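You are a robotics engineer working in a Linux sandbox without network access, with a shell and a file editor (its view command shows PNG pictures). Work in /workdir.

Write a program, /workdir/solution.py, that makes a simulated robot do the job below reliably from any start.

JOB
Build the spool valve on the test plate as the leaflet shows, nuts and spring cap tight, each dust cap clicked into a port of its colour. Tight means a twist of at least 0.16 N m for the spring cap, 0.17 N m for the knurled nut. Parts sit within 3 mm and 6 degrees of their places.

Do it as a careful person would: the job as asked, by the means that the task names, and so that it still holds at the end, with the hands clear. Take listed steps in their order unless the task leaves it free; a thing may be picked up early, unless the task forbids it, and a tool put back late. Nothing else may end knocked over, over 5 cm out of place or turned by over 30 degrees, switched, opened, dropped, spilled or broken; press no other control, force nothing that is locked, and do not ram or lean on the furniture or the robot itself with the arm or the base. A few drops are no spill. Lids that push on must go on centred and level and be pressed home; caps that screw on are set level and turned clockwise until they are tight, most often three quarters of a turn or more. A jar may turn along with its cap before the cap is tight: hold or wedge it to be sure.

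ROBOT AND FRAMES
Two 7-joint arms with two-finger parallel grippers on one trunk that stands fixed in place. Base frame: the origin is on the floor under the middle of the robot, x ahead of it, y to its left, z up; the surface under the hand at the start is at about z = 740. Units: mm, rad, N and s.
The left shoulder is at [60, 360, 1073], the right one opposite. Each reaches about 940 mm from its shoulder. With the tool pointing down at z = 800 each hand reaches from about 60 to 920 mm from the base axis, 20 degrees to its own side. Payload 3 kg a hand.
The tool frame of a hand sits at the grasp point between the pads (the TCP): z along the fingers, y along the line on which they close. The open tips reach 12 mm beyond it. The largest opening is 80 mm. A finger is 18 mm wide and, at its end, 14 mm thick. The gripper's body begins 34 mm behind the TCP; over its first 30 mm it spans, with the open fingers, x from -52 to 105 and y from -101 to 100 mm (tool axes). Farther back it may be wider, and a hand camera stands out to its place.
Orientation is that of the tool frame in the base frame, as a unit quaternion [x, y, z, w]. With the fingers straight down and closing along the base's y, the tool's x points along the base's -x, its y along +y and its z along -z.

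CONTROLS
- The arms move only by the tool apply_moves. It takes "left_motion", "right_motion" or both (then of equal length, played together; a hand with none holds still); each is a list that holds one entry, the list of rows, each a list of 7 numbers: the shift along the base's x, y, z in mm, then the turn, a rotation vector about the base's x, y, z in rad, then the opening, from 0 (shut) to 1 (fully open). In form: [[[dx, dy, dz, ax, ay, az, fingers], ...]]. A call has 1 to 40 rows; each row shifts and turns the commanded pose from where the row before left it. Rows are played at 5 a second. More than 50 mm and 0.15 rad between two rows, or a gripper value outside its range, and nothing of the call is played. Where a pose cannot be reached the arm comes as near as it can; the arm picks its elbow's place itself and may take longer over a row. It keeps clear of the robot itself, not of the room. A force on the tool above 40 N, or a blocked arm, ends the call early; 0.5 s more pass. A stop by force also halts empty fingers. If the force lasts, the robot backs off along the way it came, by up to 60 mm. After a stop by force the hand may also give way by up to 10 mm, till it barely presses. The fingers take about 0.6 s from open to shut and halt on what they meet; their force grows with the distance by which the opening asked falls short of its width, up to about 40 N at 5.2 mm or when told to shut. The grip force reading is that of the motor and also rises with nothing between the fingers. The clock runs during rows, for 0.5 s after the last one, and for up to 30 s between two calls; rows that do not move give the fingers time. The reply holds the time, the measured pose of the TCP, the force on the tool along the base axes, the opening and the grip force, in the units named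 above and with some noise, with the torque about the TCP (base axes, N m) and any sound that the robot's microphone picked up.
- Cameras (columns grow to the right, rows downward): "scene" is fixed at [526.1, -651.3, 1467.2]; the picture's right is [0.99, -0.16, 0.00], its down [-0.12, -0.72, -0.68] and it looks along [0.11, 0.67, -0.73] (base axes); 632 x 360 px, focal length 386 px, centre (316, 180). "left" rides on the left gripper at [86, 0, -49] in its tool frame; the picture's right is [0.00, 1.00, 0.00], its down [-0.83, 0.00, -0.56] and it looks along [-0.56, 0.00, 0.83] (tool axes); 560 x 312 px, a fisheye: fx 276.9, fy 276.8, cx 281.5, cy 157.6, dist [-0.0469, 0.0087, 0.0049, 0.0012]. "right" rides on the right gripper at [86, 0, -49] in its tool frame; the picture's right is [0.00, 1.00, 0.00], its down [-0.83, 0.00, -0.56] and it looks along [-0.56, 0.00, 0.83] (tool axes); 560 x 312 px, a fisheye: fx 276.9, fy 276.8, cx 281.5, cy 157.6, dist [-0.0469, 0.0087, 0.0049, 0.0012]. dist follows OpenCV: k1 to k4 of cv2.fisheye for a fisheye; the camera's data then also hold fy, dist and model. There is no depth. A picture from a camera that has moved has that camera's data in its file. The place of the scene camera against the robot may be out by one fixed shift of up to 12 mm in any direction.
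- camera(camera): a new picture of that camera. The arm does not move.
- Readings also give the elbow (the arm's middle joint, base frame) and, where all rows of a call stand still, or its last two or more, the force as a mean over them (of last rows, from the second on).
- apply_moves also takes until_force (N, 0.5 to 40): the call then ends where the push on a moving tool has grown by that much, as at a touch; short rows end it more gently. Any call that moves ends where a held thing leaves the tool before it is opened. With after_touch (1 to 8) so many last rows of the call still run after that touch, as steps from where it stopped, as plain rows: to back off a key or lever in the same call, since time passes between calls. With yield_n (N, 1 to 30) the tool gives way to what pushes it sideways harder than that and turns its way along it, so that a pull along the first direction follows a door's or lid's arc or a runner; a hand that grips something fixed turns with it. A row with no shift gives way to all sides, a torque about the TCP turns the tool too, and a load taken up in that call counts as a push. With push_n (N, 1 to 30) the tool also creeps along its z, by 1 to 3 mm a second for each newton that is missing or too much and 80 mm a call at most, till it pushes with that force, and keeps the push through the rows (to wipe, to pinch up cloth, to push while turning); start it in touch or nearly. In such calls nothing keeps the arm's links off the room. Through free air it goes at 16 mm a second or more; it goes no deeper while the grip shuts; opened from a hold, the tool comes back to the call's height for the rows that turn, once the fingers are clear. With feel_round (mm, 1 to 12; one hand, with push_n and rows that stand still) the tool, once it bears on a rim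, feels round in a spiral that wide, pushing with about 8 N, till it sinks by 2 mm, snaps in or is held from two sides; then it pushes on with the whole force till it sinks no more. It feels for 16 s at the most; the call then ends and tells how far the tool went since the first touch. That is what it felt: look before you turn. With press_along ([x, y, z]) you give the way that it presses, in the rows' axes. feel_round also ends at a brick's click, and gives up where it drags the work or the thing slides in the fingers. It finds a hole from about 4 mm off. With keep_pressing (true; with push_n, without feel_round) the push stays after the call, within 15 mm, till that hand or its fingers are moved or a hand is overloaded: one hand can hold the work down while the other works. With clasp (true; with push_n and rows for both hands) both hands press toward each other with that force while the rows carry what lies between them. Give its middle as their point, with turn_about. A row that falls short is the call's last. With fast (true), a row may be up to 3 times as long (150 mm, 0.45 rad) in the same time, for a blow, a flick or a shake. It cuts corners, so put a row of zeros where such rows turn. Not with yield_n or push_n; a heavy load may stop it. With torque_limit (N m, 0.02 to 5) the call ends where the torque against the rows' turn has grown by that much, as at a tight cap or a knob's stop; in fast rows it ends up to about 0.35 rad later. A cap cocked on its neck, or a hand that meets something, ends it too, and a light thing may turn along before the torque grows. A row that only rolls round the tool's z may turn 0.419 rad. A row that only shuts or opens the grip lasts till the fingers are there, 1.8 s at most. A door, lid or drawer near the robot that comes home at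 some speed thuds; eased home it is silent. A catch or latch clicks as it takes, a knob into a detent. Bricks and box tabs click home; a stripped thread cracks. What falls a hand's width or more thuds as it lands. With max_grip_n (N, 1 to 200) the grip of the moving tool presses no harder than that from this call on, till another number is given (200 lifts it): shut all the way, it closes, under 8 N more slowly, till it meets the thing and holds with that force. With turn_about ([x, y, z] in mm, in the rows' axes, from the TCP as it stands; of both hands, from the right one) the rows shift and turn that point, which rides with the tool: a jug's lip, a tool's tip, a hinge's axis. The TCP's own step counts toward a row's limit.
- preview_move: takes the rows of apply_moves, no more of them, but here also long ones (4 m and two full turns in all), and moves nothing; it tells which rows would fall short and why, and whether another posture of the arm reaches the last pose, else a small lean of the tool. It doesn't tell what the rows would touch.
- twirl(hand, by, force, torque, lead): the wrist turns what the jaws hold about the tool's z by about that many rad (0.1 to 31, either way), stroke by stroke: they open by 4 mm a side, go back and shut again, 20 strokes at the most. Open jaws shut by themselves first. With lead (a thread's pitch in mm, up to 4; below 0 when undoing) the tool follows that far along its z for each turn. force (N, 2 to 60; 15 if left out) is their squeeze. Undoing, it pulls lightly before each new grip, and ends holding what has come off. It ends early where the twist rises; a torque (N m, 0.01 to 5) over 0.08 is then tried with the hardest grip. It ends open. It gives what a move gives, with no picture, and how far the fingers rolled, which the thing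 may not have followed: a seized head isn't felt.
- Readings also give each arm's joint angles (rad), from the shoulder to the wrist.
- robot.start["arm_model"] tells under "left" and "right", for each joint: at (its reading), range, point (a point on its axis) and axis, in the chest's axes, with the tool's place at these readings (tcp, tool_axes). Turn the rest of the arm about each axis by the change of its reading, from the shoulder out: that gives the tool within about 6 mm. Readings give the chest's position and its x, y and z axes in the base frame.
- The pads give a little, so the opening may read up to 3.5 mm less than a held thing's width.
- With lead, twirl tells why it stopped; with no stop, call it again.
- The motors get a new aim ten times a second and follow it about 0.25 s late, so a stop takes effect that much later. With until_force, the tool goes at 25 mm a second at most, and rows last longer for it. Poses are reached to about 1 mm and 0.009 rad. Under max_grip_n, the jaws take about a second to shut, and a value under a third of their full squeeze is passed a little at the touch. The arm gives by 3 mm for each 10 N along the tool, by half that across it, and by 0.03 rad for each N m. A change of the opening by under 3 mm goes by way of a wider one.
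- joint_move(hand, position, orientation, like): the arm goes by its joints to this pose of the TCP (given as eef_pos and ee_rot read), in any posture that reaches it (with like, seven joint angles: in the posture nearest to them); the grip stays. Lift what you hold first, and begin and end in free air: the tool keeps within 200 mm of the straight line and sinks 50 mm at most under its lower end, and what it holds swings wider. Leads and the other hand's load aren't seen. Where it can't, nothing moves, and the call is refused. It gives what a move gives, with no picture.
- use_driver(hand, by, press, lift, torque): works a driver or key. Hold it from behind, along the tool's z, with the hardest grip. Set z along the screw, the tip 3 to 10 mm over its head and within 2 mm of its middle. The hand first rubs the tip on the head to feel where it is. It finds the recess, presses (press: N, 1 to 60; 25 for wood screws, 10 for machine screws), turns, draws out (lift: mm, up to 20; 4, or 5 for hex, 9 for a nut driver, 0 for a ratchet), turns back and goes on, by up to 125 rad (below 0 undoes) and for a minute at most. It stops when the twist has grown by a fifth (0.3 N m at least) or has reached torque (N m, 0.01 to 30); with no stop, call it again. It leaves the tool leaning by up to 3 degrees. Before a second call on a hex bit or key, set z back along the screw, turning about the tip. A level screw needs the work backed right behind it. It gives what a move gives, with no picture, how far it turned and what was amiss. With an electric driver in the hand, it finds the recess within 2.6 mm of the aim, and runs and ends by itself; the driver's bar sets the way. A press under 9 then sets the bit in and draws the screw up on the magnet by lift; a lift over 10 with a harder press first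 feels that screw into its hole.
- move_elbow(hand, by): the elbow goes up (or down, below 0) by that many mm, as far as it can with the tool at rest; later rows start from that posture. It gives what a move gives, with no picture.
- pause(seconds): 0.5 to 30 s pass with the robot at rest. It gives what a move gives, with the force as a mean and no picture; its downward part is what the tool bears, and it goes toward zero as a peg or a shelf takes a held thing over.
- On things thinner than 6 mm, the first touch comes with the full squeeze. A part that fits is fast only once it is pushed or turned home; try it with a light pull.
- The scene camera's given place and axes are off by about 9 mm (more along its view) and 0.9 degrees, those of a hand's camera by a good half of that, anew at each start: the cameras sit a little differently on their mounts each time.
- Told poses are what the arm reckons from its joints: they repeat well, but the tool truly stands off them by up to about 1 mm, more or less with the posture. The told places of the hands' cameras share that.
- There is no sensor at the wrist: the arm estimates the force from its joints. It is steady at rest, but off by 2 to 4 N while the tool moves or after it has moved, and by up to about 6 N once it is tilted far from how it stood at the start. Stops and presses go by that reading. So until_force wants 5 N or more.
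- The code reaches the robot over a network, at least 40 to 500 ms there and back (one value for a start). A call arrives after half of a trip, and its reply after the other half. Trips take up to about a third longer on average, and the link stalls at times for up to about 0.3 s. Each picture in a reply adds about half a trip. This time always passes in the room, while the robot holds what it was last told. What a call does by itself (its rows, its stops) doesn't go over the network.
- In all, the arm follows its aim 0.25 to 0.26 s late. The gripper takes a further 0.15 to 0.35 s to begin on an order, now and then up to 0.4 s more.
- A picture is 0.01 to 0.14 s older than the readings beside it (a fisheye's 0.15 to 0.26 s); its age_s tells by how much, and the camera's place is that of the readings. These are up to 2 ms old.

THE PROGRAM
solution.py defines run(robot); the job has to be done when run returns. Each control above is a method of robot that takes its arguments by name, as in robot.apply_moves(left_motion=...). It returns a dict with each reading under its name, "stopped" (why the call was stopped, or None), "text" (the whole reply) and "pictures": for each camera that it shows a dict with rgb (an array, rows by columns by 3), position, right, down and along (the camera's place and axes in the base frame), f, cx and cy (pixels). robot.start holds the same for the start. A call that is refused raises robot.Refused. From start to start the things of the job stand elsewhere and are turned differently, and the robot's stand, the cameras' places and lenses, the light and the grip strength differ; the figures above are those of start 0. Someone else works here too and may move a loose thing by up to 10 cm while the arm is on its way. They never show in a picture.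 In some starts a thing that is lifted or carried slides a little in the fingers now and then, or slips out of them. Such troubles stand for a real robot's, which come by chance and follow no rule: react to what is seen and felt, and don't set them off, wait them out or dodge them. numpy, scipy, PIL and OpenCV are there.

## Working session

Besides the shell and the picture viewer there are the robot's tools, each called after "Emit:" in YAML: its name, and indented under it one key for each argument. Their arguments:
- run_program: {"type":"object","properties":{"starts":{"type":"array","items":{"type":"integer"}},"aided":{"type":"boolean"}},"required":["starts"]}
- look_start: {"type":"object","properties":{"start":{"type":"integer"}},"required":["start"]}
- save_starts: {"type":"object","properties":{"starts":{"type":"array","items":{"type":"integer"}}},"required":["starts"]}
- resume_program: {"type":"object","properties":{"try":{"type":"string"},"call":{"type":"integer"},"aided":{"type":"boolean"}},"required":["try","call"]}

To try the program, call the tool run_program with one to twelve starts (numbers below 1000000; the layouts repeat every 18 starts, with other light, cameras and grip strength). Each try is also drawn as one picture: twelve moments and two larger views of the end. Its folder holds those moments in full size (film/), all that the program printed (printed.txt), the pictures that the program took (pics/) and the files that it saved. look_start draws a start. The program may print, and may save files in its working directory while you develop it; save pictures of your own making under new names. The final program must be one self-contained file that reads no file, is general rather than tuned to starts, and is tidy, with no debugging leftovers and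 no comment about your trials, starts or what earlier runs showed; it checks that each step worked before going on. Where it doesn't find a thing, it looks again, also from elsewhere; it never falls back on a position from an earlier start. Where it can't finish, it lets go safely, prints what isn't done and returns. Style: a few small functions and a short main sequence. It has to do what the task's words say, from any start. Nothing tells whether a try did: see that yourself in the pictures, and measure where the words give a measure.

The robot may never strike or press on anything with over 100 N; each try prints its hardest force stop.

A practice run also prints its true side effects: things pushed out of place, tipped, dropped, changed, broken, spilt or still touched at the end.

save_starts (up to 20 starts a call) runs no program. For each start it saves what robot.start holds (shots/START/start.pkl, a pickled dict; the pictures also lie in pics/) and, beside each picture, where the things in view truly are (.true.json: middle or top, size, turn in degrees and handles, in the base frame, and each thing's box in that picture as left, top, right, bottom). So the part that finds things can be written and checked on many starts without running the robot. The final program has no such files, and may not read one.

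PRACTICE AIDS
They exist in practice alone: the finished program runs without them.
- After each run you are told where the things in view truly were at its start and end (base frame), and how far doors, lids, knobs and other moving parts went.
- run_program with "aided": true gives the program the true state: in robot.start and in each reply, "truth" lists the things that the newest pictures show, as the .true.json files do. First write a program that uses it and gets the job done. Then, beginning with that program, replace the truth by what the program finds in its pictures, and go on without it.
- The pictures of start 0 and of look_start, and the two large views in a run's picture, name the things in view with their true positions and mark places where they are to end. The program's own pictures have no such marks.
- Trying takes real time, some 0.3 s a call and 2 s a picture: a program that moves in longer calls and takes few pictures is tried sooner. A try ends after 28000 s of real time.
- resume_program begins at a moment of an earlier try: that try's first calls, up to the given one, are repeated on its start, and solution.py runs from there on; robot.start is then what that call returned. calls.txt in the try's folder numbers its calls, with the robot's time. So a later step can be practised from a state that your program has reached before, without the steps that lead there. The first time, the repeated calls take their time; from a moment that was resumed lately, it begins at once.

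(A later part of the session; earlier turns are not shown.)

Emit:
run_program:
  starts: [2,5,6,9,10,12,13,14]
  aided: true

```text
start 2: the program ran to its end; ended at 1770 s after 975 calls; force stops 0; side effects: none; picture: runs/022_start2/film.png
truly, at the start (base frame, mm): valve body middle [685.0, 189.0, 779.0], turned -43.0 degrees; bronze sleeve middle [770.0, 35.0, 784.0], turned 6.0 degrees; passed spool middle [445.0, 274.0, 790.0], turned -114.0 degrees; spring seat middle [538.0, -131.0, 750.0], turned -31.0 degrees; coil spring middle [654.0, 320.0, 753.0], turned -125.0 degrees; spring cap middle [721.0, -195.0, 775.0], turned -6.0 degrees; knurled nut middle [401.0, -95.0, 748.0], turned 42.0 degrees; knurled nut middle [414.0, -300.0, 748.0], turned 71.0 degrees; red dust cap middle [643.0, -391.0, 751.0], turned -15.0 degrees; yellow dust cap middle [666.0, -147.0, 751.0], turned -139.0 degrees; yellow dust cap middle [483.0, -82.0, 751.0], turned -87.0 degrees; green dust cap middle [508.0, -247.0, 751.0], turned 140.0 degrees; plug holder middle [561.0, -305.0, 750.0], turned -90.0 degrees
truly, at the end (base frame, mm): valve body middle [652.0, -30.0, 804.0], turned -90.0 degrees; bronze sleeve middle [652.0, -30.0, 809.0], turned -39.0 degrees; passed spool middle [611.0, 96.0, 767.0], turned 151.0 degrees; spring seat middle [538.0, -131.0, 750.0], turned -31.0 degrees; coil spring middle [654.0, 320.0, 753.0], turned -125.0 degrees; spring cap middle [721.0, -195.0, 775.0], turned -6.0 degrees; knurled nut middle [651.0, -88.0, 790.0], turned 109.0 degrees; knurled nut middle [651.0, 28.0, 790.0], turned 47.0 degrees; red dust cap middle [643.0, -391.0, 751.0], turned -15.0 degrees; yellow dust cap middle [666.0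, -147.0, 751.0], turned -139.0 degrees; yellow dust cap middle [483.0, -82.0, 751.0], turned -87.0 degrees; green dust cap middle [508.0, -247.0, 751.0], turned 140.0 degrees; plug holder middle [561.0, -305.0, 750.0], turned -90.0 degrees
Mishap: the left arm did not get to [651. -88. 817.]: dropped.
Mishap: the right arm did not get to [651.  28. 817.]: dropped.
Mishap: the left arm did not get to [651. -30. 969.]: dropped.
Mishap: the spool is not to be had.
Mishap: the spool is not to be had.
Mishap: the spool is not to be had.
Mishap: the spool is not to be had.
Mishap: the spool is not to be had.
Mishap: the spool is not to be had.
Mishap: the spool is not to be had.
Stopped, as the spool could not be put in. Not done: spool, seat, spring, cap, red, yellow, yellow, green.

start 5: the program ran to its end; ended at 1520 s after 954 calls; force stops 0; side effects: none; picture: runs/022_start5/film.png
truly, at the start (base frame, mm): valve body middle [475.0, 217.0, 779.0], turned 143.0 degrees; bronze sleeve middle [765.0, 59.0, 784.0], turned -172.0 degrees; passed spool middle [653.0, 240.0, 790.0], turned -79.0 degrees; spring seat middle [772.0, 120.0, 750.0], turned 30.0 degrees; coil spring middle [848.0, 58.0, 753.0], turned 158.0 degrees; spring cap middle [811.0, -9.0, 775.0], turned 148.0 degrees; knurled nut middle [860.0, -151.0, 748.0], turned 170.0 degrees; knurled nut middle [502.0, -314.0, 748.0], turned 119.0 degrees; red dust cap middle [799.0, -290.0, 751.0], turned 113.0 degrees; yellow dust cap middle [740.0, -193.0, 751.0], turned -106.0 degrees; yellow dust cap middle [530.0, -402.0, 751.0], turned -33.0 degrees; green dust cap middle [658.0, -446.0, 751.0], turned 148.0 degrees; plug holder middle [611.0, -305.0, 750.0], turned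 -90.0 degrees
truly, at the end (base frame, mm): valve body middle [701.0, -30.0, 804.0], turned 90.0 degrees; bronze sleeve middle [701.0, -31.0, 809.0], turned 158.0 degrees; passed spool middle [653.0, 240.0, 790.0], turned -79.0 degrees; spring seat middle [772.0, 120.0, 750.0], turned 30.0 degrees; coil spring middle [848.0, 58.0, 753.0], turned 158.0 degrees; spring cap middle [402.0, 59.0, 775.0], turned 100.0 degrees; knurled nut middle [701.0, -88.0, 790.0], turned 61.0 degrees; knurled nut middle [701.0, 28.0, 790.0], turned -172.0 degrees; red dust cap middle [799.0, -290.0, 751.0], turned 113.0 degrees; yellow dust cap middle [740.0, -193.0, 751.0], turned -106.0 degrees; yellow dust cap middle [530.0, -402.0, 751.0], turned -33.0 degrees; green dust cap middle [658.0, -446.0, 751.0], turned 148.0 degrees; plug holder middle [611.0, -305.0, 750.0], turned -90.0 degrees
Mishap: the right arm did not get to [702. -88. 816.]: dropped.
Mishap: the right arm did not get to [701.  28. 816.]: dropped.
Mishap: the nut does not go in.
Mishap: the right arm did not get to [ 492. -151.  766.]: stopped in row 4 (right hand): the held thing left the tool; the commanded pose is now the measured one.
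Mishap: the sleeve has slipped.
Mishap: there is no way to take the sleeve.
Mishap: the sleeve is not to be had.
Mishap: the sleeve is not to be had.
Mishap: the sleeve is not to be had.
Mishap: the sleeve is not to be had.
Mishap: the sleeve is not to be had.
Mishap: the sleeve is not to be had.
Stopped, as the sleeve could not be put in. Not done: sleeve, spool, seat, spring, cap, red, yellow, yellow, green.

start 6: the program ran to its end; ended at 1575 s after 808 calls; force stops 2, the hardest at 40 N; side effects: none; picture: runs/022_start6/film.png
truly, at the start (base frame, mm): valve body middle [737.0, 297.0, 779.0], turned 81.0 degrees; bronze sleeve middle [652.0, 115.0, 784.0], turned 71.0 degrees; passed spool middle [651.0, 337.0, 790.0], turned -93.0 degrees; spring seat middle [584.0, 172.0, 750.0], turned 85.0 degrees; coil spring middle [495.0, -23.0, 753.0], turned 27.0 degrees; spring cap middle [772.0, -150.0, 775.0], turned -10.0 degrees; knurled nut middle [836.0, -207.0, 748.0], turned -35.0 degrees; knurled nut middle [498.0, -324.0, 748.0], turned 85.0 degrees; red dust cap middle [825.0, -133.0, 751.0], turned -8.0 degrees; yellow dust cap middle [834.0, -13.0, 751.0], turned 73.0 degrees; yellow dust cap middle [744.0, -243.0, 751.0], turned -10.0 degrees; green dust cap middle [613.0, -146.0, 751.0], turned -44.0 degrees; plug holder middle [611.0, -305.0, 750.0], turned -90.0 degrees
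truly, at the end (base frame, mm): valve body middle [701.0, -30.0, 804.0], turned 90.0 degrees; spring cap middle [701.0, -30.0, 868.0], turned 7.0 degrees; knurled nut middle [701.0, -88.0, 790.0], turned 176.0 degrees; knurled nut middle [701.0, 28.0, 790.0], turned 111.0 degrees; red dust cap middle [631.0, 45.0, 767.0], turned -52.0 degrees; yellow dust cap middle [834.0, -13.0, 751.0], turned 73.0 degrees; yellow dust cap middle [742.0, -245.0, 751.0], turned -12.0 degrees; green dust cap middle [613.0, -146.0, 751.0], turned -44.0 degrees; leaflet middle [967.0, 43.0, 873.0], turned -88.0 degrees; plug holder middle [611.0, -305.0, 750.0], turned -90.0 degrees
Mishap: the body is not where it was.
Mishap: the right arm did not get to [702. -88. 817.]: dropped.
Mishap: the right arm did not get to [701.  28. 817.]: dropped.
Mishap: the seat does not go in.
Mishap: the right arm did not get to [701. -30. 973.]: dropped.
Mishap: the right arm did not get to [701. -30. 973.]: stopped in row 2 (right hand): the force on the tool passed its limit at 40 N (the readings are from after the stop); the commanded pose is now the measured one.
Mishap: the right arm did not get to [491. -30. 812.]: stopped in row 4 (right hand): the held thing left the tool; the commanded pose is now the measured one.
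Mishap: apply_moves was refused: row 1 steps farther than a row can; nothing moved.
Mishap: apply_moves was refused: row 1 steps farther than a row can; nothing moved.
Mishap: apply_moves was refused: row 1 steps farther than a row can; nothing moved.
Mishap: apply_moves was refused: row 1 steps farther than a row can; nothing moved.
Mishap: apply_moves was refused: row 1 steps farther than a row can; nothing moved.
Mishap: apply_moves was refused: row 1 steps farther than a row can; nothing moved.
Mishap: apply_moves was refused: row 1 steps farther than a row can; nothing moved.
Mishap: apply_moves was refused: row 1 steps farther than a row can; nothing moved.
Stopped, as the yellow could not be put in. Not done: yellow, yellow, green.

start 9: the program ran to its end; ended at 2295 s after 1151 calls; force stops 0; side effects: none; picture: runs/022_start9/film.png
truly, at the start (base frame, mm): valve body middle [577.0, 411.0, 779.0], turned 8.0 degrees; bronze sleeve middle [693.0, 350.0, 784.0], turned 54.0 degrees; passed spool middle [492.0, 282.0, 790.0], turned -123.0 degrees; spring seat middle [708.0, -144.0, 750.0], turned -117.0 degrees; coil spring middle [581.0, 228.0, 753.0], turned 93.0 degrees; spring cap middle [356.0, -233.0, 775.0], turned -7.0 degrees; knurled nut middle [742.0, 0.0, 748.0], turned -37.0 degrees; knurled nut middle [495.0, -331.0, 748.0], turned 91.0 degrees; red dust cap middle [465.0, -237.0, 751.0], turned -74.0 degrees; yellow dust cap middle [537.0, 135.0, 751.0], turned 167.0 degrees; yellow dust cap middle [637.0, -362.0, 751.0], turned 37.0 degrees; green dust cap middle [732.0, 60.0, 751.0], turned -123.0 degrees; plug holder middle [561.0, -255.0, 750.0], turned -90.0 degrees
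truly, at the end (base frame, mm): valve body middle [651.0, 20.0, 804.0], turned -90.0 degrees; spring cap middle [651.0, 20.0, 868.0], turned 1.0 degrees; knurled nut middle [651.0, -38.0, 790.0], turned -6.0 degrees; knurled nut middle [651.0, 78.0, 790.0], turned 141.0 degrees; red dust cap middle [581.0, 95.0, 767.0], turned -44.0 degrees; yellow dust cap middle [581.0, 45.0, 767.0], turned 138.0 degrees; yellow dust cap middle [581.0, -5.0, 767.0], turned 68.0 degrees; green dust cap middle [581.0, -55.0, 767.0], turned 146.0 degrees; plug holder middle [561.0, -255.0, 750.0], turned -90.0 degrees
Mishap: the left arm did not get to [651. -37. 817.]: dropped.
Mishap: the nut is not where it was.
Mishap: the nut is not where it was.
Mishap: the right arm did not get to [651.  79. 817.]: dropped.
Mishap: the left arm did not get to [651.  21. 945.]: dropped.
Mishap: the spool has slipped.
Mishap: the right arm did not get to [651.  21. 894.]: dropped.
Mishap: the left arm did not get to [432.  14. 804.]: None.
Mishap: the yellow has slipped.
The valve is built.

start 10: the program ran to its end; ended at 782 s after 476 calls; force stops 1, the hardest at 40 N; side effects: none; picture: runs/022_start10/film.png
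truly, at the start (base frame, mm): valve body middle [797.0, 244.0, 779.0], turned 172.0 degrees; bronze sleeve middle [616.0, 326.0, 784.0], turned 106.0 degrees; passed spool middle [552.0, 266.0, 790.0], turned -111.0 degrees; spring seat middle [599.0, 175.0, 750.0], turned -99.0 degrees; coil spring middle [801.0, 343.0, 753.0], turned 126.0 degrees; spring cap middle [761.0, 126.0, 775.0], turned 128.0 degrees; knurled nut middle [424.0, -191.0, 748.0], turned -66.0 degrees; knurled nut middle [475.0, -114.0, 748.0], turned -16.0 degrees; red dust cap middle [741.0, -195.0, 751.0], turned 179.0 degrees; yellow dust cap middle [719.0, -158.0, 751.0], turned 82.0 degrees; yellow dust cap middle [755.0, -132.0, 751.0], turned 9.0 degrees; green dust cap middle [557.0, 25.0, 751.0], turned 155.0 degrees; plug holder middle [611.0, -255.0, 750.0], turned -90.0 degrees
truly, at the end (base frame, mm): valve body middle [701.0, 20.0, 804.0], turned 90.0 degrees; bronze sleeve middle [616.0, 326.0, 784.0], turned 106.0 degrees; passed spool middle [552.0, 266.0, 790.0], turned -111.0 degrees; spring seat middle [599.0, 175.0, 750.0], turned -99.0 degrees; coil spring middle [801.0, 343.0, 753.0], turned 126.0 degrees; spring cap middle [761.0, 126.0, 775.0], turned 128.0 degrees; knurled nut middle [424.0, -191.0, 748.0], turned -66.0 degrees; knurled nut middle [701.0, -38.0, 790.0], turned -8.0 degrees; red dust cap middle [741.0, -195.0, 751.0], turned 179.0 degrees; yellow dust cap middle [719.0, -158.0, 751.0], turned 82.0 degrees; yellow dust cap middle [755.0, -132.0, 751.0], turned 9.0 degrees; green dust cap middle [557.0, 25.0, 751.0], turned 155.0 degrees; plug holder middle [611.0, -255.0, 750.0], turned -90.0 degrees
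Mishap: the left arm did not get to [700.  19. 859.]: dropped.
Mishap: the nut does not go in.
Mishap: the left arm did not get to [432.  19. 766.]: stopped in row 3 (left hand): the force on the tool passed its limit at 40 N (the readings are from after the stop); the commanded pose is now the measured one.
Mishap: the left arm did not get to [432.  19. 766.]: stopped in row 4 (left hand): the held thing left the tool; the commanded pose is now the measured one.
Mishap: the left arm did not get to [700. -39. 817.]: stopped in row 3 (left hand): the held thing left the tool; the commanded pose is now the measured one.
Mishap: the left arm did not get to [700. -39. 817.]: stopped in row 4 (left hand): the held thing left the tool; the commanded pose is now the measured one.
Mishap: the left arm did not get to [700. -39. 817.]: stopped in row 4 (left hand): the held thing left the tool; the commanded pose is now the measured one.
Mishap: the left arm did not get to [700. -39. 817.]: stopped in row 3 (left hand): the held thing left the tool; the commanded pose is now the measured one.
Mishap: the left arm did not get to [700. -39. 817.]: stopped in row 4 (left hand): the held thing left the tool; the commanded pose is now the measured one.
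Stopped, as the nut could not be put in. Not done: nut, nut, sleeve, spool, seat, spring, cap, red, yellow, yellow, green.

start 12: the program ran to its end; ended at 1407 s after 819 calls; force stops 0; side effects: none; picture: runs/022_start12/film.png
truly, at the start (base frame, mm): valve body middle [735.0, 199.0, 779.0], turned 121.0 degrees; bronze sleeve middle [794.0, 6.0, 784.0], turned 21.0 degrees; passed spool middle [633.0, 294.0, 790.0], turned -121.0 degrees; spring seat middle [519.0, -193.0, 750.0], turned -44.0 degrees; coil spring middle [425.0, 192.0, 753.0], turned -135.0 degrees; spring cap middle [751.0, -283.0, 775.0], turned 152.0 degrees; knurled nut middle [570.0, -91.0, 748.0], turned 14.0 degrees; knurled nut middle [800.0, -44.0, 748.0], turned 177.0 degrees; red dust cap middle [659.0, -414.0, 751.0], turned -108.0 degrees; yellow dust cap middle [669.0, -195.0, 760.0], turned -156.0 degrees; yellow dust cap middle [564.0, -473.0, 751.0], turned -86.0 degrees; green dust cap middle [824.0, -148.0, 751.0], turned 173.0 degrees; plug holder middle [611.0, -355.0, 750.0], turned -90.0 degrees
truly, at the end (base frame, mm): valve body middle [701.0, -79.0, 804.0], turned 90.0 degrees; bronze sleeve middle [701.0, -79.0, 809.0], turned 45.0 degrees; passed spool middle [633.0, 294.0, 790.0], turned -121.0 degrees; spring seat middle [519.0, -193.0, 750.0], turned -44.0 degrees; coil spring middle [425.0, 192.0, 753.0], turned -135.0 degrees; spring cap middle [751.0, -283.0, 775.0], turned 152.0 degrees; knurled nut middle [701.0, -22.0, 790.0], turned 69.0 degrees; knurled nut middle [701.0, -138.0, 790.0], turned -63.0 degrees; red dust cap middle [659.0, -414.0, 751.0], turned -108.0 degrees; yellow dust cap middle [669.0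, -195.0, 760.0], turned -156.0 degrees; yellow dust cap middle [564.0, -473.0, 751.0], turned -86.0 degrees; green dust cap middle [824.0, -148.0, 751.0], turned 173.0 degrees; plug holder middle [611.0, -355.0, 750.0], turned -90.0 degrees
Mishap: the fingers did not shut on the nut.
Mishap: the right arm did not get to [ 701. -138.  817.]: dropped.
Mishap: the sleeve has slipped.
Mishap: there is no way to take the sleeve.
Mishap: the sleeve is not to be had.
Mishap: the sleeve is not to be had.
Mishap: the sleeve is not to be had.
Mishap: the sleeve is not to be had.
Mishap: the sleeve is not to be had.
Mishap: the sleeve is not to be had.
Stopped, as the sleeve could not be put in. Not done: sleeve, spool, seat, spring, cap, red, yellow, yellow, green.

start 13: the program ran to its end; ended at 1949 s after 1229 calls; force stops 0; side effects: none; picture: runs/022_start13/film.png
truly, at the start (base frame, mm): valve body middle [629.0, 11.0, 779.0], turned -89.0 degrees; bronze sleeve middle [723.0, 96.0, 784.0], turned -31.0 degrees; passed spool middle [759.0, 242.0, 790.0], turned -96.0 degrees; spring seat middle [870.0, 271.0, 750.0], turned 127.0 degrees; coil spring middle [675.0, 216.0, 753.0], turned -79.0 degrees; spring cap middle [864.0, -237.0, 775.0], turned 61.0 degrees; knurled nut middle [571.0, -176.0, 748.0], turned 107.0 degrees; knurled nut middle [844.0, -112.0, 748.0], turned 45.0 degrees; red dust cap middle [592.0, -459.0, 751.0], turned -121.0 degrees; yellow dust cap middle [766.0, -233.0, 750.0], turned 139.0 degrees; yellow dust cap middle [561.0, -259.0, 751.0], turned 105.0 degrees; green dust cap middle [805.0, -167.0, 751.0], turned -28.0 degrees; plug holder middle [714.0, -359.0, 750.0], turned -118.0 degrees
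truly, at the end (base frame, mm): valve body middle [751.0, -80.0, 804.0], turned -89.0 degrees; spring cap middle [751.0, -80.0, 868.0], turned 68.0 degrees; knurled nut middle [751.0, -22.0, 790.0], turned -146.0 degrees; knurled nut middle [751.0, -138.0, 790.0], turned -112.0 degrees; red dust cap middle [681.0, -5.0, 767.0], turned -68.0 degrees; yellow dust cap middle [681.0, -55.0, 767.0], turned 139.0 degrees; yellow dust cap middle [681.0, -105.0, 767.0], turned 138.0 degrees; green dust cap middle [681.0, -155.0, 767.0], turned 41.0 degrees; plug holder middle [714.0, -359.0, 750.0], turned -118.0 degrees
Mishap: the fingers did not shut on the cap.
Mishap: the left arm did not get to [482.  43. 760.]: None.
Mishap: the left arm did not get to [483.  44. 760.]: None.
Mishap: the left arm did not get to [483.  44. 760.]: None.
Mishap: the body has slipped.
Mishap: the right arm did not get to [752. -21. 817.]: dropped.
Mishap: the left arm did not get to [752. -79. 916.]: dropped.
Mishap: the yellow has slipped.
Mishap: the right arm did not get to [543. -77. 776.]: stopped in row 11 (right hand): the held thing left the tool; the commanded pose is now the measured one.
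Mishap: the yellow has slipped.
Mishap: the right arm did not get to [ 683. -151.  804.]: dropped.
The valve is built.

start 14: the program ran to its end; ended at 1232 s after 697 calls; force stops 0; side effects: none; picture: runs/022_start14/film.png
truly, at the start (base frame, mm): valve body middle [734.0, 106.0, 779.0], turned -177.0 degrees; bronze sleeve middle [747.0, 33.0, 784.0], turned 158.0 degrees; passed spool middle [562.0, 153.0, 790.0], turned -109.0 degrees; spring seat middle [630.0, 179.0, 750.0], turned 6.0 degrees; coil spring middle [414.0, 25.0, 753.0], turned 137.0 degrees; spring cap middle [694.0, -247.0, 775.0], turned 18.0 degrees; knurled nut middle [484.0, -382.0, 748.0], turned -48.0 degrees; knurled nut middle [528.0, -169.0, 748.0], turned -52.0 degrees; red dust cap middle [672.0, -332.0, 751.0], turned -7.0 degrees; yellow dust cap middle [760.0, -135.0, 751.0], turned 89.0 degrees; yellow dust cap middle [569.0, -410.0, 751.0], turned 35.0 degrees; green dust cap middle [545.0, -223.0, 751.0], turned 69.0 degrees; plug holder middle [580.0, -328.0, 750.0], turned -73.0 degrees
truly, at the end (base frame, mm): valve body middle [652.0, -80.0, 804.0], turned 90.0 degrees; bronze sleeve middle [441.0, -78.0, 784.0], turned 136.0 degrees; passed spool middle [562.0, 153.0, 790.0], turned -109.0 degrees; spring seat middle [630.0, 179.0, 750.0], turned 6.0 degrees; coil spring middle [414.0, 25.0, 753.0], turned 137.0 degrees; spring cap middle [694.0, -247.0, 775.0], turned 18.0 degrees; knurled nut middle [651.0, -138.0, 790.0], turned -171.0 degrees; knurled nut middle [486.0, -92.0, 748.0], turned 37.0 degrees; red dust cap middle [672.0, -332.0, 751.0], turned -7.0 degrees; yellow dust cap middle [760.0, -135.0, 751.0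], turned 89.0 degrees; yellow dust cap middle [569.0, -410.0, 751.0], turned 35.0 degrees; green dust cap middle [545.0, -223.0, 751.0], turned 69.0 degrees; plug holder middle [580.0, -328.0, 750.0], turned -73.0 degrees
Mishap: the left arm did not get to [650. -80. 859.]: dropped.
Mishap: the right arm did not get to [650. -22. 817.]: dropped.
Mishap: the fingers did not shut on the nut.
Mishap: the nut is not where it was.
Mishap: the nut is not where it was.
Mishap: the nut is not where it was.
Mishap: the nut is not where it was.
Mishap: the nut is not where it was.
Mishap: the nut is not where it was.
Stopped, as the nut could not be put in. Not done: nut, sleeve, spool, seat, spring, cap, red, yellow, yellow, green.
```

```bash
cd /workdir; wc -l src/*; cat src/a_shapes.py src/b_vision.py
```

```text
  183 src/a_shapes.py
  320 src/b_vision.py
  228 src/c_arm.py
  187 src/d_cell.py
  197 src/e_plan.py
  203 src/f_handle.py
   97 src/g_job.py
 1415 total
"""Build the spool valve on its test plate, with two arms and their hand cameras.

Lengths are in mm, yaw and pitch in degrees. The origin of a part is the middle of its foot; that of
the plate is the valve's axis on its top face, with the ports on the side of negative x.
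"""
import contextlib
import functools
import itertools
import re
from collections import Counter, namedtuple

import cv2
import numpy as np
from scipy.optimize import least_squares
from scipy.spatial.transform import Rotation as Rot

TABLE = 740.0
UP = np.array([0.0, 0.0, 1.0])
RNG = np.random.default_rng(0)
cv2.setNumThreads(1)


class Trouble(Exception):
    """A step did not work."""


# ---------------------------------------------------------------- shapes

Solid = namedtuple('Solid', 'round mid half')
Kind = namedtuple('Kind', 'solids rings colour grip', defaults=(None,))


def cylinder(r, z0, z1, x=0, y=0):
    return Solid(True, np.array([x, y, (z0 + z1) / 2]), np.array([r, r, (z1 - z0) / 2]))


def box(x0, x1, y0, y1, z0, z1):
    low, high = np.sort([[x0, y0, z0], [x1, y1, z1]], axis=0)
    return Solid(False, (low + high) / 2, (high - low) / 2)


PORTS = [('red', 75), ('yellow', 25), ('yellow', -25), ('green', -75)]
PORT_X, STUD_Y = -70, 58
DUST_CAP = [cylinder(9.7, 9, 22), cylinder(5.7, 0, 9)]

# Rings are further round edges (x, y, z, r); grip is the height of the TCP over the foot.
KINDS = {
    'plate': Kind([box(-97.4, 37.4, -104.7, 104.7, -25, 0), box(-41, -19, -127, 127, -25, -19)]
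                  + [cylinder(4, 0, 19, 0, y) for y in (STUD_Y, -STUD_Y)]
                  + [cylinder(5, -19, -16, -30, y) for y in (116, -116)],
                  [(PORT_X, y, 0, 13.45) for _, y in PORTS], 'slate'),
    'leaflet': Kind([box(0, 150, -210, 210, 0, 328)], [], 'table'),
    'walls': Kind([box(-500, 600, 625, 700, -25, 900), box(455, 600, -700, 700, -25, 900)], [], None),
    'holder': Kind([box(-25, 25, -100, 100, 0, 20)], [], 'white'),
    'body': Kind([box(-22, 22, -22, 22, 8, 68), box(-22, 22, -72, 72, 0, 8), cylinder(17.7, 68, 77.5)],
                 [(0, STUD_Y, 8, 4.3), (0, -STUD_Y, 8, 4.3), (0, 0, 78, 14.5)], 'blue', 60),
    'nut': Kind([cylinder(12.2, 4, 16), cylinder(9, 0, 4)], [(0, 0, 16, 4.2)], 'brass', 17.5),
    'sleeve': Kind([cylinder(13.8, 0.5, 87.5)], [(0, 0, 88, 11.5)], 'bronze', 88),
    'spool': Kind([cylinder(11, 1, 99)], [(0, 0, 100, 5)], 'polished', 101),
    'seat': Kind([cylinder(14.4, 0, 11), cylinder(6.3, 11, 18.5)], [], 'black', 14.5),
    'spring': Kind([cylinder(9.9, 0.5, 25.7)], [(0, 0, 26, 7)], 'wire', 22),
    'cap': Kind([cylinder(21.5, 0, 68)], [(0, 0, 0, 18)], 'matt', 62),
    'red': Kind(DUST_CAP, [], 'red', 25),
    'yellow': Kind(DUST_CAP, [], 'yellow', 25),
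    'green': Kind(DUST_CAP, [], 'green', 25),
}


def turned(yaw, pitch=0):
    return Rot.from_euler('ZY', np.stack(np.broadcast_arrays(yaw, pitch), -1), degrees=True)


def circle(n):
    a = np.arange(n) * 2 * np.pi / n
    return np.stack([np.cos(a), np.sin(a), 0 * a], -1)


def skin(solid, gap):
    """Points all over the surface of a solid, about gap apart."""
    counts = np.ceil(2 * solid.half / gap).astype(int) + 1
    grid = np.stack(np.meshgrid(*[np.linspace(-1, 1, n) for n in counts]), -1).reshape(-1, 3)
    grid = grid[np.abs(grid).max(1) == 1]
    if solid.round:
        grid[:, :2] *= (np.abs(grid[:, :2]).max(1) / (np.hypot(*grid.T[:2]) + 1e-9))[:, None]
    return solid.mid + grid * solid.half


@functools.cache
def kind_skin(kind, gap):
    return np.vstack([skin(solid, gap) for solid in KINDS[kind].solids])


class Thing:
    """Solids at a place."""

    def __init__(self, kind, pos, rot=Rot.identity(), solids=None):
        self.kind, self.pos, self.rot = kind, np.array(pos, float), rot
        self.solids = solids or KINDS[kind].solids
        self.axes = rot.as_matrix()
        self.height = max(s.mid[2] + s.half[2] for s in self.solids)
        self.width = 2 * self.solids[0].half[0]
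        self.middle = self.world(UP * self.height / 2)
        self.extent = max(np.linalg.norm(np.abs(s.mid - UP * self.height / 2) + s.half) for s in self.solids)
        self.upright = self.axes[2, 2] > 0.995
        self.yaw = np.degrees(np.arctan2(-self.axes[0, 1], self.axes[1, 1]))

    def world(self, points):
        return np.asarray(points, float) @ self.axes.T + self.pos

    def local(self, points):
        return (points - self.pos) @ self.axes

    def skin(self, gap=8):
        return self.world(kind_skin(self.kind, gap))

    def distance(self, points):
        """Distance of the points from the surface, below 0 inside."""
        points, least = self.local(points), np.inf
        for s in self.solids:
            x, y, z = np.moveaxis(np.abs(points - s.mid), -1, 0)
            side = [np.hypot(x, y) - s.half[0]] if s.round else [x - s.half[0], y - s.half[1]]
            d = np.array(side + [z - s.half[2]])
            least = np.minimum(least, np.sqrt((np.maximum(d, 0) ** 2).sum(0)) + np.minimum(d.max(0), 0))
        return least

    def outline(self, eye):
        """Points on the edges that are seen from the eye, and the edges' directions."""
        lines, rings = [], [(np.array(ring[:3]), ring[3]) for ring in KINDS[self.kind].rings]
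        for s in self.solids:
            up, to_eye = UP * s.half[2], self.local(eye) - s.mid
            if s.round:
                rings += [(s.mid + up, s.half[0]), (s.mid - up, s.half[0])]
                aside = np.arccos(min(1, s.half[0] / np.hypot(*to_eye[:2])))
                for a in np.arctan2(to_eye[1], to_eye[0]) + np.array([aside, -aside]):
                    lines.append((s.mid + s.half * [np.cos(a), np.sin(a), 0], up))
            else:
                for k, signs in itertools.product(range(3), itertools.product((1, -1), repeat=2)):
                    lines.append((s.mid + s.half * np.insert(signs, k, 0), s.half * np.eye(3)[k]))
        points, ways = [], []
        for mid, half in lines:
            n = int(np.clip(np.linalg.norm(half), 2, 24))
            points.append(mid + np.outer((2 * np.arange(n) + 1) / n - 1, half))
            ways.append(np.tile(half / np.linalg.norm(half), (n, 1)))
        for mid, r in rings:
            unit = circle(int(np.clip(3 * r, 16, 44)))
            points.append(mid + r * unit)
            ways.append(np.cross(UP, unit))
        points, ways = self.world(np.vstack(points)), np.vstack(ways) @ self.axes.T
        seen = ~hidden(points, eye, [self], -0.15)
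        return points[seen], ways[seen]


def without(things, thing):
    return [t for t in things if t is not thing]


def turns_matter(thing):
    """Whether the thing looks different when it is turned about the vertical."""
    return not thing.solids[0].round or abs(thing.axes[2, 2]) < 0.995


def hidden(points, eye, things, margin=1.0):
    """Whether the line from each point to the eye runs through one of the things."""
    length = np.linalg.norm(eye - points, axis=1)
    ways = (eye - points) / length[:, None]
    blocked = np.zeros(len(points), bool)
    for thing in things:
        along, todo = np.full(len(points), 0.7 + 2 * max(margin, 0)), np.flatnonzero(~blocked)
        for _ in range(30):
            d = thing.distance(points[todo] + ways[todo] * along[todo, None])
            blocked[todo[d < margin]] = True
            along[todo] += np.maximum(d, 1.5)
            todo = todo[(d >= margin) & (along[todo] < length[todo])]
            if not len(todo):
                break
    return blocked


def fingers(opening):
    """The solids of the two fingers, in the tool frame."""
    w = opening / 2
    return [box(-x, x, side * (w + y0), side * (w + y1), z0, z1) for side in (1, -1)
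            for x, y0, y1, z0, z1 in ((9, 0, 14, -7, 12), (10, 2, 22, -20, -7), (11, 8, 28, -36, -20))]


# ---------------------------------------------------------------- vision

# Middle and spread of log brightness, log(red / green) and log(green / blue), against the table's.
COLOURS = {
    'slate': ([-0.55, -0.08, -0.17], [0.50, 0.05, 0.06]),
    'white': ([0.32, -0.04, -0.08], [0.28, 0.05, 0.05]), 'blue': ([-0.80, -0.42, -0.56], [0.90, 0.28, 0.28]),
    'brass': ([-0.25, 0.15, 0.30], [0.80, 0.08, 0.14]), 'bronze': ([-0.65, 0.21, 0.44], [0.70, 0.10, 0.15]),
    'black': ([-1.30, -0.06, -0.14], [0.55, 0.08, 0.10]), 'polished': ([-0.40, 0.02, 0.07], [0.45, 0.05, 0.05]),
    'wire': ([-0.40, -0.03, -0.07], [0.90, 0.05, 0.05]), 'matt': ([0.05, -0.06, -0.13], [0.50, 0.05, 0.06]),
    'red': ([-0.55, 0.85, -0.06], [0.80, 0.38, 0.20]), 'yellow': ([-0.25, 0.16, 0.92], [0.80, 0.14, 0.38]),
    'green': ([-0.50, -0.68, 0.33], [0.80, 0.38, 0.25]), 'table': ([0.00, 0.00, 0.00], [0.80, 0.04, 0.05]),
}


class View:
    """A picture of a hand's fisheye camera."""

    def __init__(self, picture, arm, opening):
        self.picture, self.arm, self.cache = picture, arm, {}
        self.fingers = Thing('fingers', arm.pos, arm.rot, fingers(opening))
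        log = np.log(cv2.GaussianBlur(picture['rgb'].astype(np.float32), (0, 0), 0.6) + 8)
        self.tones = np.dstack([log.mean(2), log[..., 0] - log[..., 1], log[..., 1] - log[..., 2]])
        self.size = np.array(log.shape[1::-1])
        self.lens = self.within(np.stack(np.meshgrid(*map(np.arange, self.size)), -1))
        self.mount(arm.mount)

    def mount(self, error):
        """Set the camera's place to the told one, corrected by a shift and a turn in its own axes."""
        u, _, v = np.linalg.svd(np.array([self.picture[k] for k in ('right', 'down', 'along')]).T)
        self.eye = self.picture['position'] + u @ v @ error[:3]
        self.axes = u @ v @ Rot.from_rotvec(error[3:]).as_matrix()

    def project(self, points):
        p = self.picture
        x, y, z = np.moveaxis(((points - self.eye) @ self.axes).astype(points.dtype), -1, 0)
        r = np.sqrt(x * x + y * y) + 1e-6
        angle = np.arctan2(r, z)
        k, a2 = [float(k) for k in p['dist']], angle * angle
        scale = angle * (1 + a2 * (k[0] + a2 * (k[1] + a2 * (k[2] + a2 * k[3])))) / r
        return np.stack([float(p['f']) * scale * x + float(p['cx']), float(p['fy']) * scale * y + float(p['cy'])], -1)

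    def within(self, pixels):
        return ((pixels > 3) & (pixels < self.size - 4)).all(-1) & (np.hypot(*(pixels - self.size / 2).T).T < 285)

    def likeness(self, colour):
        """How much each pixel is of that colour, from 0 to 1."""
        if colour == 'other':
            return 1 - self.likeness('table')
        if colour not in self.cache:
            middle, spread = np.float32(COLOURS[colour])
            alike = 1 / (1 + (((self.tones - self.arm.tone - middle) / spread) ** 2).sum(2) ** 3)
            if colour == 'wire':
                rough = cv2.GaussianBlur(np.hypot(*self.slopes(0.7))[..., 0], (0, 0), 2)
                alike *= np.minimum(1, rough / 0.08)
            self.cache[colour] = alike
        return self.cache[colour]

    def slopes(self, blur):
        smooth = cv2.GaussianBlur(self.tones, (0, 0), blur)
        return [cv2.Sobel(smooth, -1, *way, ksize=1, scale=blur) for way in ((1, 0), (0, 1))]

    def clear_of(self, things):
        """Which pixels show none of the things."""
        mask = np.zeros(self.tones.shape[:2], np.uint8)
        for thing in things:
            for s in thing.solids:
                cuts = int(s.half[1] // 30) + 1
                slab = skin(s._replace(half=s.half / [1, cuts, 1] + 1.5), max(6, s.half.max() / 6))
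                for y in (2 * np.arange(cuts) + 1 - cuts) * s.half[1] / cuts:
                    pixels = self.project(np.maximum(thing.world(slab + [0, y, 0]), [-np.inf, -np.inf, TABLE]))
                    cv2.fillConvexPoly(mask, cv2.convexHull(np.round(pixels).astype(np.int32)), 1)
        return cv2.dilate(mask, np.ones((5, 5))) == 0

    def free(self, known):
        """How much each pixel tells about things not yet known: little where it shows a known one."""
        return np.float32((self.lens & self.clear_of([self.fingers])) * np.maximum(self.clear_of(known), 0.15))


def sample(image, pixels):
    return cv2.remap(image, pixels.astype(np.float32), None, cv2.INTER_LINEAR)


def probes(kind):
    """Groups of points in and round a thing, each with a colour and how much it speaks for the thing there."""
    thing, colour = Thing(kind, [0, 0, 0]), KINDS[kind].colour
    r, top, main = thing.width / 2, thing.height, thing.solids[0]
    axis = np.outer([0.2, 0.4, 0.6, 0.8], UP * top)
    inner = np.vstack([main.mid + circle(5) * r * 0.6, main.mid + UP * main.half * [[0.6], [-0.6]]])
    outer = np.vstack([circle(4) * (r + 7) + UP * top * 0.9, circle(5) * (r + 7) + UP * top * 0.3])
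    if kind == 'plate':
        ports = [(circle(4) * 10.5 + [PORT_X, y, 0], name, 0.2) for name, y in PORTS]
        return ports + [(np.array([[x, y, 0] for x in (-90, -45, 25) for y in (-92, 0, 92)]), colour, 0.4)]
    if kind == 'leaflet':
        sheet = np.array([[0, y, z] for y in (-206, -195, -170, 170, 195, 206) for z in (4, 15, 45)])
        front = np.array([[-0.8 * d, y, -0.6 * d] for y in (-190, 0, 190) for d in (5, 15, 45)])
        end = np.array([[0, y, z] for y in (214, 225, 250) for z in (5, 20)])
        middle = np.array([[0, y, z] for y in (-120, -40, 40, 120) for z in (10, 40, 80)])
        return [(sheet, colour, -1.2), (middle, colour, -0.7), (front, colour, 0.7), (end, colour, 0.35), (end * [1, -1, 1], colour, 0.35)]
    if kind in ('holder', 'body'):
        flat = thing.solids[kind == 'body']
        sides = np.array([[x, y, 1] for x in (-1, 1) for y in (-1, -0.75, 0, 0.75, 1)])
        ends = [flat.half * [0, y, 1] + [0, y * d, 0] for y in (-1, 1) for d in (4, 12, 25)]
        inner = np.vstack([axis[1:], flat.mid + sides * (flat.half - [6, 4, 0])])
        outer = flat.mid + np.vstack([sides * (flat.half + [8, -7, 0]), ends])
    elif kind == 'cap':
        inner = np.vstack([circle(5) * 14, [0, 0, 0]]) + UP * top
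    elif kind == 'sleeve':
        inner = np.vstack([axis, circle(3) * 12.5 + UP * 82])
    elif kind == 'spool':
        return [(axis, colour, 0.5), (outer, colour, -0.4), (UP[None] * 100, 'green', 0.6)]
    groups = [(inner, colour, 1), (outer, colour, -0.7)]
    if kind in ('cap', 'spring'):
        groups += [(circle(8) * (r + 25) + UP * top / 2, 'other', -0.7)]
    return groups


def colour_score(groups, places, axes, views, masks):
    """How well the colours of the pictures suit the groups of probes at each of these poses."""
    score = 0
    for points, colour, weight in groups:
        points = np.float32(points @ axes.transpose(0, 2, 1) + places[:, None])
        alike, seen = (0, 0.12) if weight > 0 else (0.01, 0.01)
        for view, mask in zip(views, masks):
            pixels, trust = view.project(points), np.minimum(1, 300 / np.linalg.norm(places - view.eye, axis=1)) ** 2
            free = sample(mask, pixels)
            alike = alike + trust * (free ** 3 * sample(view.likeness(colour), pixels)).mean(1)
            seen = seen + trust * free.mean(1)
        score = score + weight * alike / seen
    return score


def showing(thing, views, others):
    """How much the pictures have the thing's colours where it should be in sight, from 0 to 1."""
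    alike, total = 0, 0.01
    for view, (points, colour, weight) in itertools.product(views, probes(thing.kind)):
        points = thing.world(points)
        points = points[view.within(view.project(points)) & ~hidden(points, view.eye, [view.fingers, *others])]
        if weight > 0 and len(points):
            alike += weight * sample(view.likeness(colour), view.project(points)[None]).mean()
            total += weight
    return alike / total


def edge_score(thing, views, others, blur):
    """A function that tells how well the pictures' edges suit the thing, after each of many small motions."""
    edges = []
    for view in views:
        points, ways = thing.outline(view.eye)
        pixels = view.project(points)
        across = (view.project(points + 0.1 * ways) - pixels)[:, ::-1] * [1, -1]
        seen = view.within(pixels) & ~hidden(points, view.eye, [view.fingers, *others])
        if seen.sum() > 8:
            across = across[seen] / (np.linalg.norm(across[seen], axis=1, keepdims=True) + 1e-9)
            edges.append((view, view.slopes(blur), points[seen] - thing.middle, np.float32(across)))

    def score(shifts, turns=np.eye(3)[None]):
        found = []
        for view, slopes, points, across in edges:
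            pixels = view.project(np.float32(points @ turns.transpose(0, 2, 1) + (thing.middle + shifts)[:, None]))
            dx, dy = (sample(image, pixels) for image in slopes)
            slope = np.linalg.norm(dx * across[:, :1] + dy * across[:, 1:], axis=2)
            found.append(slope / (slope + 0.15))
        return np.hstack(found).mean(1) if found else np.zeros(len(shifts))
    return score


def motions(shift=(0, 0, 0), turn=(0, 0, 0), axes=np.eye(3)):
    """Rows of shift and turn along these axes: the motions that a fit may try, each by about that much."""
    rows = np.zeros((6, 6))
    rows[:3, :3], rows[3:, 3:] = (axes * shift).T, (axes * np.radians(turn)).T
    return rows[rows.any(1)]


def fit(thing, views, moves, others=(), stay=0.004):
    """Move the thing till its edges lie on those of the pictures, at a cost for going far; gives it and the score."""
    others = [t for t in others if t.distance(thing.middle) < 300]
    count, spread, gone = len(moves), np.eye(len(moves)), 0
    sizes = np.linalg.norm(moves * np.repeat([1, max(thing.height, np.ptp(thing.skin(), axis=0).max()) / 2], 3), axis=1)
    for blur in (2, 1.2, 0.7):
        score, mean = edge_score(thing, views, others, blur), np.zeros(count)
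        for step in range(5):
            tries = np.vstack([mean, RNG.multivariate_normal(mean, spread, (40 if step else 80) * count)])
            motion = tries @ moves
            scores = score(motion[:, :3], Rot.from_rotvec(motion[:, 3:]).as_matrix())
            best = tries[np.argsort(stay * ((gone + tries) ** 2).sum(1) - scores)[:6 * count]]
            spread = 0.5 * np.cov(best.T) + 0.5 * (best - mean).T @ (best - mean) / len(best)
            mean = best[:3 * count].mean(0)
        shift, turn = (mean @ moves)[:3], Rot.from_rotvec((mean @ moves)[3:])
        thing = Thing(thing.kind, thing.middle + shift + turn.apply(thing.pos - thing.middle), turn * thing.rot)
        gone, spread = gone + mean, 2 * spread + np.diag(np.minimum(1, 0.3 * blur / sizes) ** 2)
    return thing, scores.max()


def sighting(thing, views, others, shift):
    """The thing as the pictures show it, within about that shift of where it is expected, or None."""
    seen, edges = fit(thing, views, motions(shift, [0, 0, 2 * turns_matter(thing)]), others)
    trace('   sighting', thing.kind, seen.pos - thing.pos, 'edges', edges, 'colour', showing(seen, views, others))  #dev
    return seen if edges + showing(seen, views, others) > 0.65 else None


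def rests(kind):
    """The ways a thing can rest, as its pitch and the height of its origin or, on its side, of its middle."""
    thing = Thing(kind, [0, 0, 0])
    fixed = {'plate': [(0, 25)], 'holder': [(0, 0)], 'leaflet': [(36, 1)]}
    overturned = [] if kind in ('sleeve', 'spring', 'spool') else [(180, thing.height)]
    leaning = [(pitch, thing.width / 2 + thing.height / 6) for pitch in (70, 110) if thing.height > 60]
    leaning += {'seat': [(137, 11)], 'nut': [(51, 12)]}.get(kind, [])
    return fixed.get(kind, [(0, 0), (90, thing.width / 2)] + overturned + leaning)


def ground(places, known):
    """The height of what a thing would stand on at these places."""
    heights = np.full(len(places), TABLE)
    for thing in known:
        if thing.kind in ('plate', 'holder', 'body') and thing.upright:
            for s in thing.solids:
                over = (np.abs(thing.local(places) - s.mid)[:, :2] < s.half[:2] + (3 if s.round else 0)).all(1)
                heights = np.maximum(heights, over * thing.world(s.mid + s.half * UP)[2])
    return heights


def score_of(option):
    return option[0]


def unsupported(thing, known):
    """By how much, beyond what may be error, the thing hangs in the air or sticks in something."""
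    points = thing.skin(4)
    gap = min([points[:, 2].min() - TABLE] + [other.distance(points).min() for other in known])
    return max(0, abs(gap) - 1.5)


def guesses(kind, rest, views, masks, known, area):
    """The few distinct poses in the area that suit the colours best, as (score, thing)."""
    (pitch, lift), groups = rest, probes(kind)
    middle = Thing(kind, [0, 0, 0]).middle
    large, sideways = kind in ('plate', 'leaflet', 'holder'), 0 < pitch < 180 and kind != 'leaflet'

    def rate(spots):
        axes = turned(spots[:, 2], pitch).as_matrix()
        places = np.c_[spots[:, :2], ground(spots, known) + lift] - axes @ middle * sideways
        room = np.min([t.distance(places + axes @ middle) for t in known] + [np.full(len(spots), 99)], axis=0)
        return colour_score(groups, places, axes, views, masks) - (room < 5), places

    turn = 45 if kind == 'leaflet' else 360
    low, high = np.c_[area, [-turn, turn]]
    spots = RNG.uniform(low, high, (int(np.clip(np.prod((high - low)[:2]) / 40, 400, 15000)), 3))
    spots, found = spots[np.argsort(-rate(spots)[0])], []
    while len(found) < (6 if large else 4) and len(spots):
        best = spots[0]
        spots = spots[np.linalg.norm((spots - best)[:, :2], axis=1) > 30]
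        for size in (30, 20, 12, 8, 5, 3, 1.5)[2 * (not large):]:
            steps = RNG.normal(0, size, (150, 3)) * [1, 1, 3 if sideways else 0.3 if large else 0.8]
            near = np.clip(np.vstack([best, best + steps]), low, high)
            scores, places = rate(near)
            best = near[scores.argmax()]
        found.append((scores.max(), Thing(kind, places[scores.argmax()], turned(best[2], pitch))))
    return sorted(found, key=score_of, reverse=True)


def nearest_views(thing, views, count=5):
    views = [v for v in views if v.within(v.project(thing.middle))]
    return sorted(views, key=lambda v: np.linalg.norm(v.eye - thing.middle))[:count]


def around(point, radius):
    return point[:2] + np.array([[-radius], [radius]])


def swung(thing, angle):
    """The thing, turned about the vertical through its middle."""
    return Thing(thing.kind, thing.middle + turned(angle).apply(thing.pos - thing.middle), turned(angle) * thing.rot)


def find(kind, views, known, masks, area, close=False):
    """Poses that the pictures suggest for a thing of this kind in the area, as (score, thing), the best first.
    In close pictures, it is tried at all headings and also propped up at a slant."""
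    def rated(colour, start, slant):
        turn = [slant * (kind == 'body'), slant, 7 * turns_matter(start) or slant]
        moves = motions([2, 2, slant / 3], turn, turned(start.yaw).as_matrix())
        thing, edges = fit(start, nearest_views(start, views), moves, known, 0)
        fitted = colour_score(probes(kind), thing.pos[None], thing.axes[None], views, masks)[0]
        detail('   option', kind, rest[0], thing.middle, round(thing.yaw), round((colour + fitted) / 4, 2), round(edges, 2), slant, np.degrees(np.arccos(thing.axes[2, 2].clip(-1, 1))).round())  #dev
        return (colour + fitted) / 4 + edges - bool(slant) * (0.05 + 0.03 * unsupported(thing, known)), thing

    found = []
    for view in views:
        view.cache.clear()
    for rest in rests(kind):
        options = guesses(kind, rest, views, masks, known, area)
        if kind in ('plate', 'leaflet'):
            return [option for option in options if option[0] > 0.45]
        (most, best), slant = options[0], 6 * (rest[0] in (70, 110))
        options = [(colour, guess) for colour, guess in options if colour > max(0.2, 0.7 * most)]
        if close and options and turns_matter(best):
            options += [(most, swung(best, angle)) for angle in range(45, 360, 45)]
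        options = sorted((rated(colour, guess, slant) for colour, guess in options), key=score_of, reverse=True)
        found += options + [rated(most, thing, 12) for _, thing in options[:2] if close]
        found.sort(key=score_of, reverse=True)
        if found and found[0][0] > 0.6:
            area = around(found[0][1].middle, 60)
    return [option for option in found if option[0] > 0.42]


def ring_pixel(view, centre):
    """Where the middle of the port's ring that lies near this point is in the picture, or None."""
    steps = np.arange(-70, 71) / 2
    grid = np.dstack([*np.meshgrid(steps, steps), np.zeros((141, 141))])
    tones = sample(view.tones, view.project(centre + grid)) - view.arm.tone - COLOURS['slate'][0]
    outside = np.float32(np.linalg.norm(grid[37:-37, 37:-37], axis=2) - 13.45)
    match = cv2.matchTemplate(np.float32(np.hypot(tones[..., 1], tones[..., 2])), np.clip(-outside, -1, 1),
                              cv2.TM_CCOEFF_NORMED, mask=np.float32(np.abs(outside) < 3))
    match = np.nan_to_num(match, posinf=0)
    weights = np.maximum(match - match.max() + 0.04, 0)
    centre = centre + np.tensordot(weights, grid[33:-33, 33:-33], 2) / weights.sum()
    if match.max() > 0.85 and view.within(view.project(centre + 16 * circle(8))).all():
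        return view.project(centre)
    return None
```

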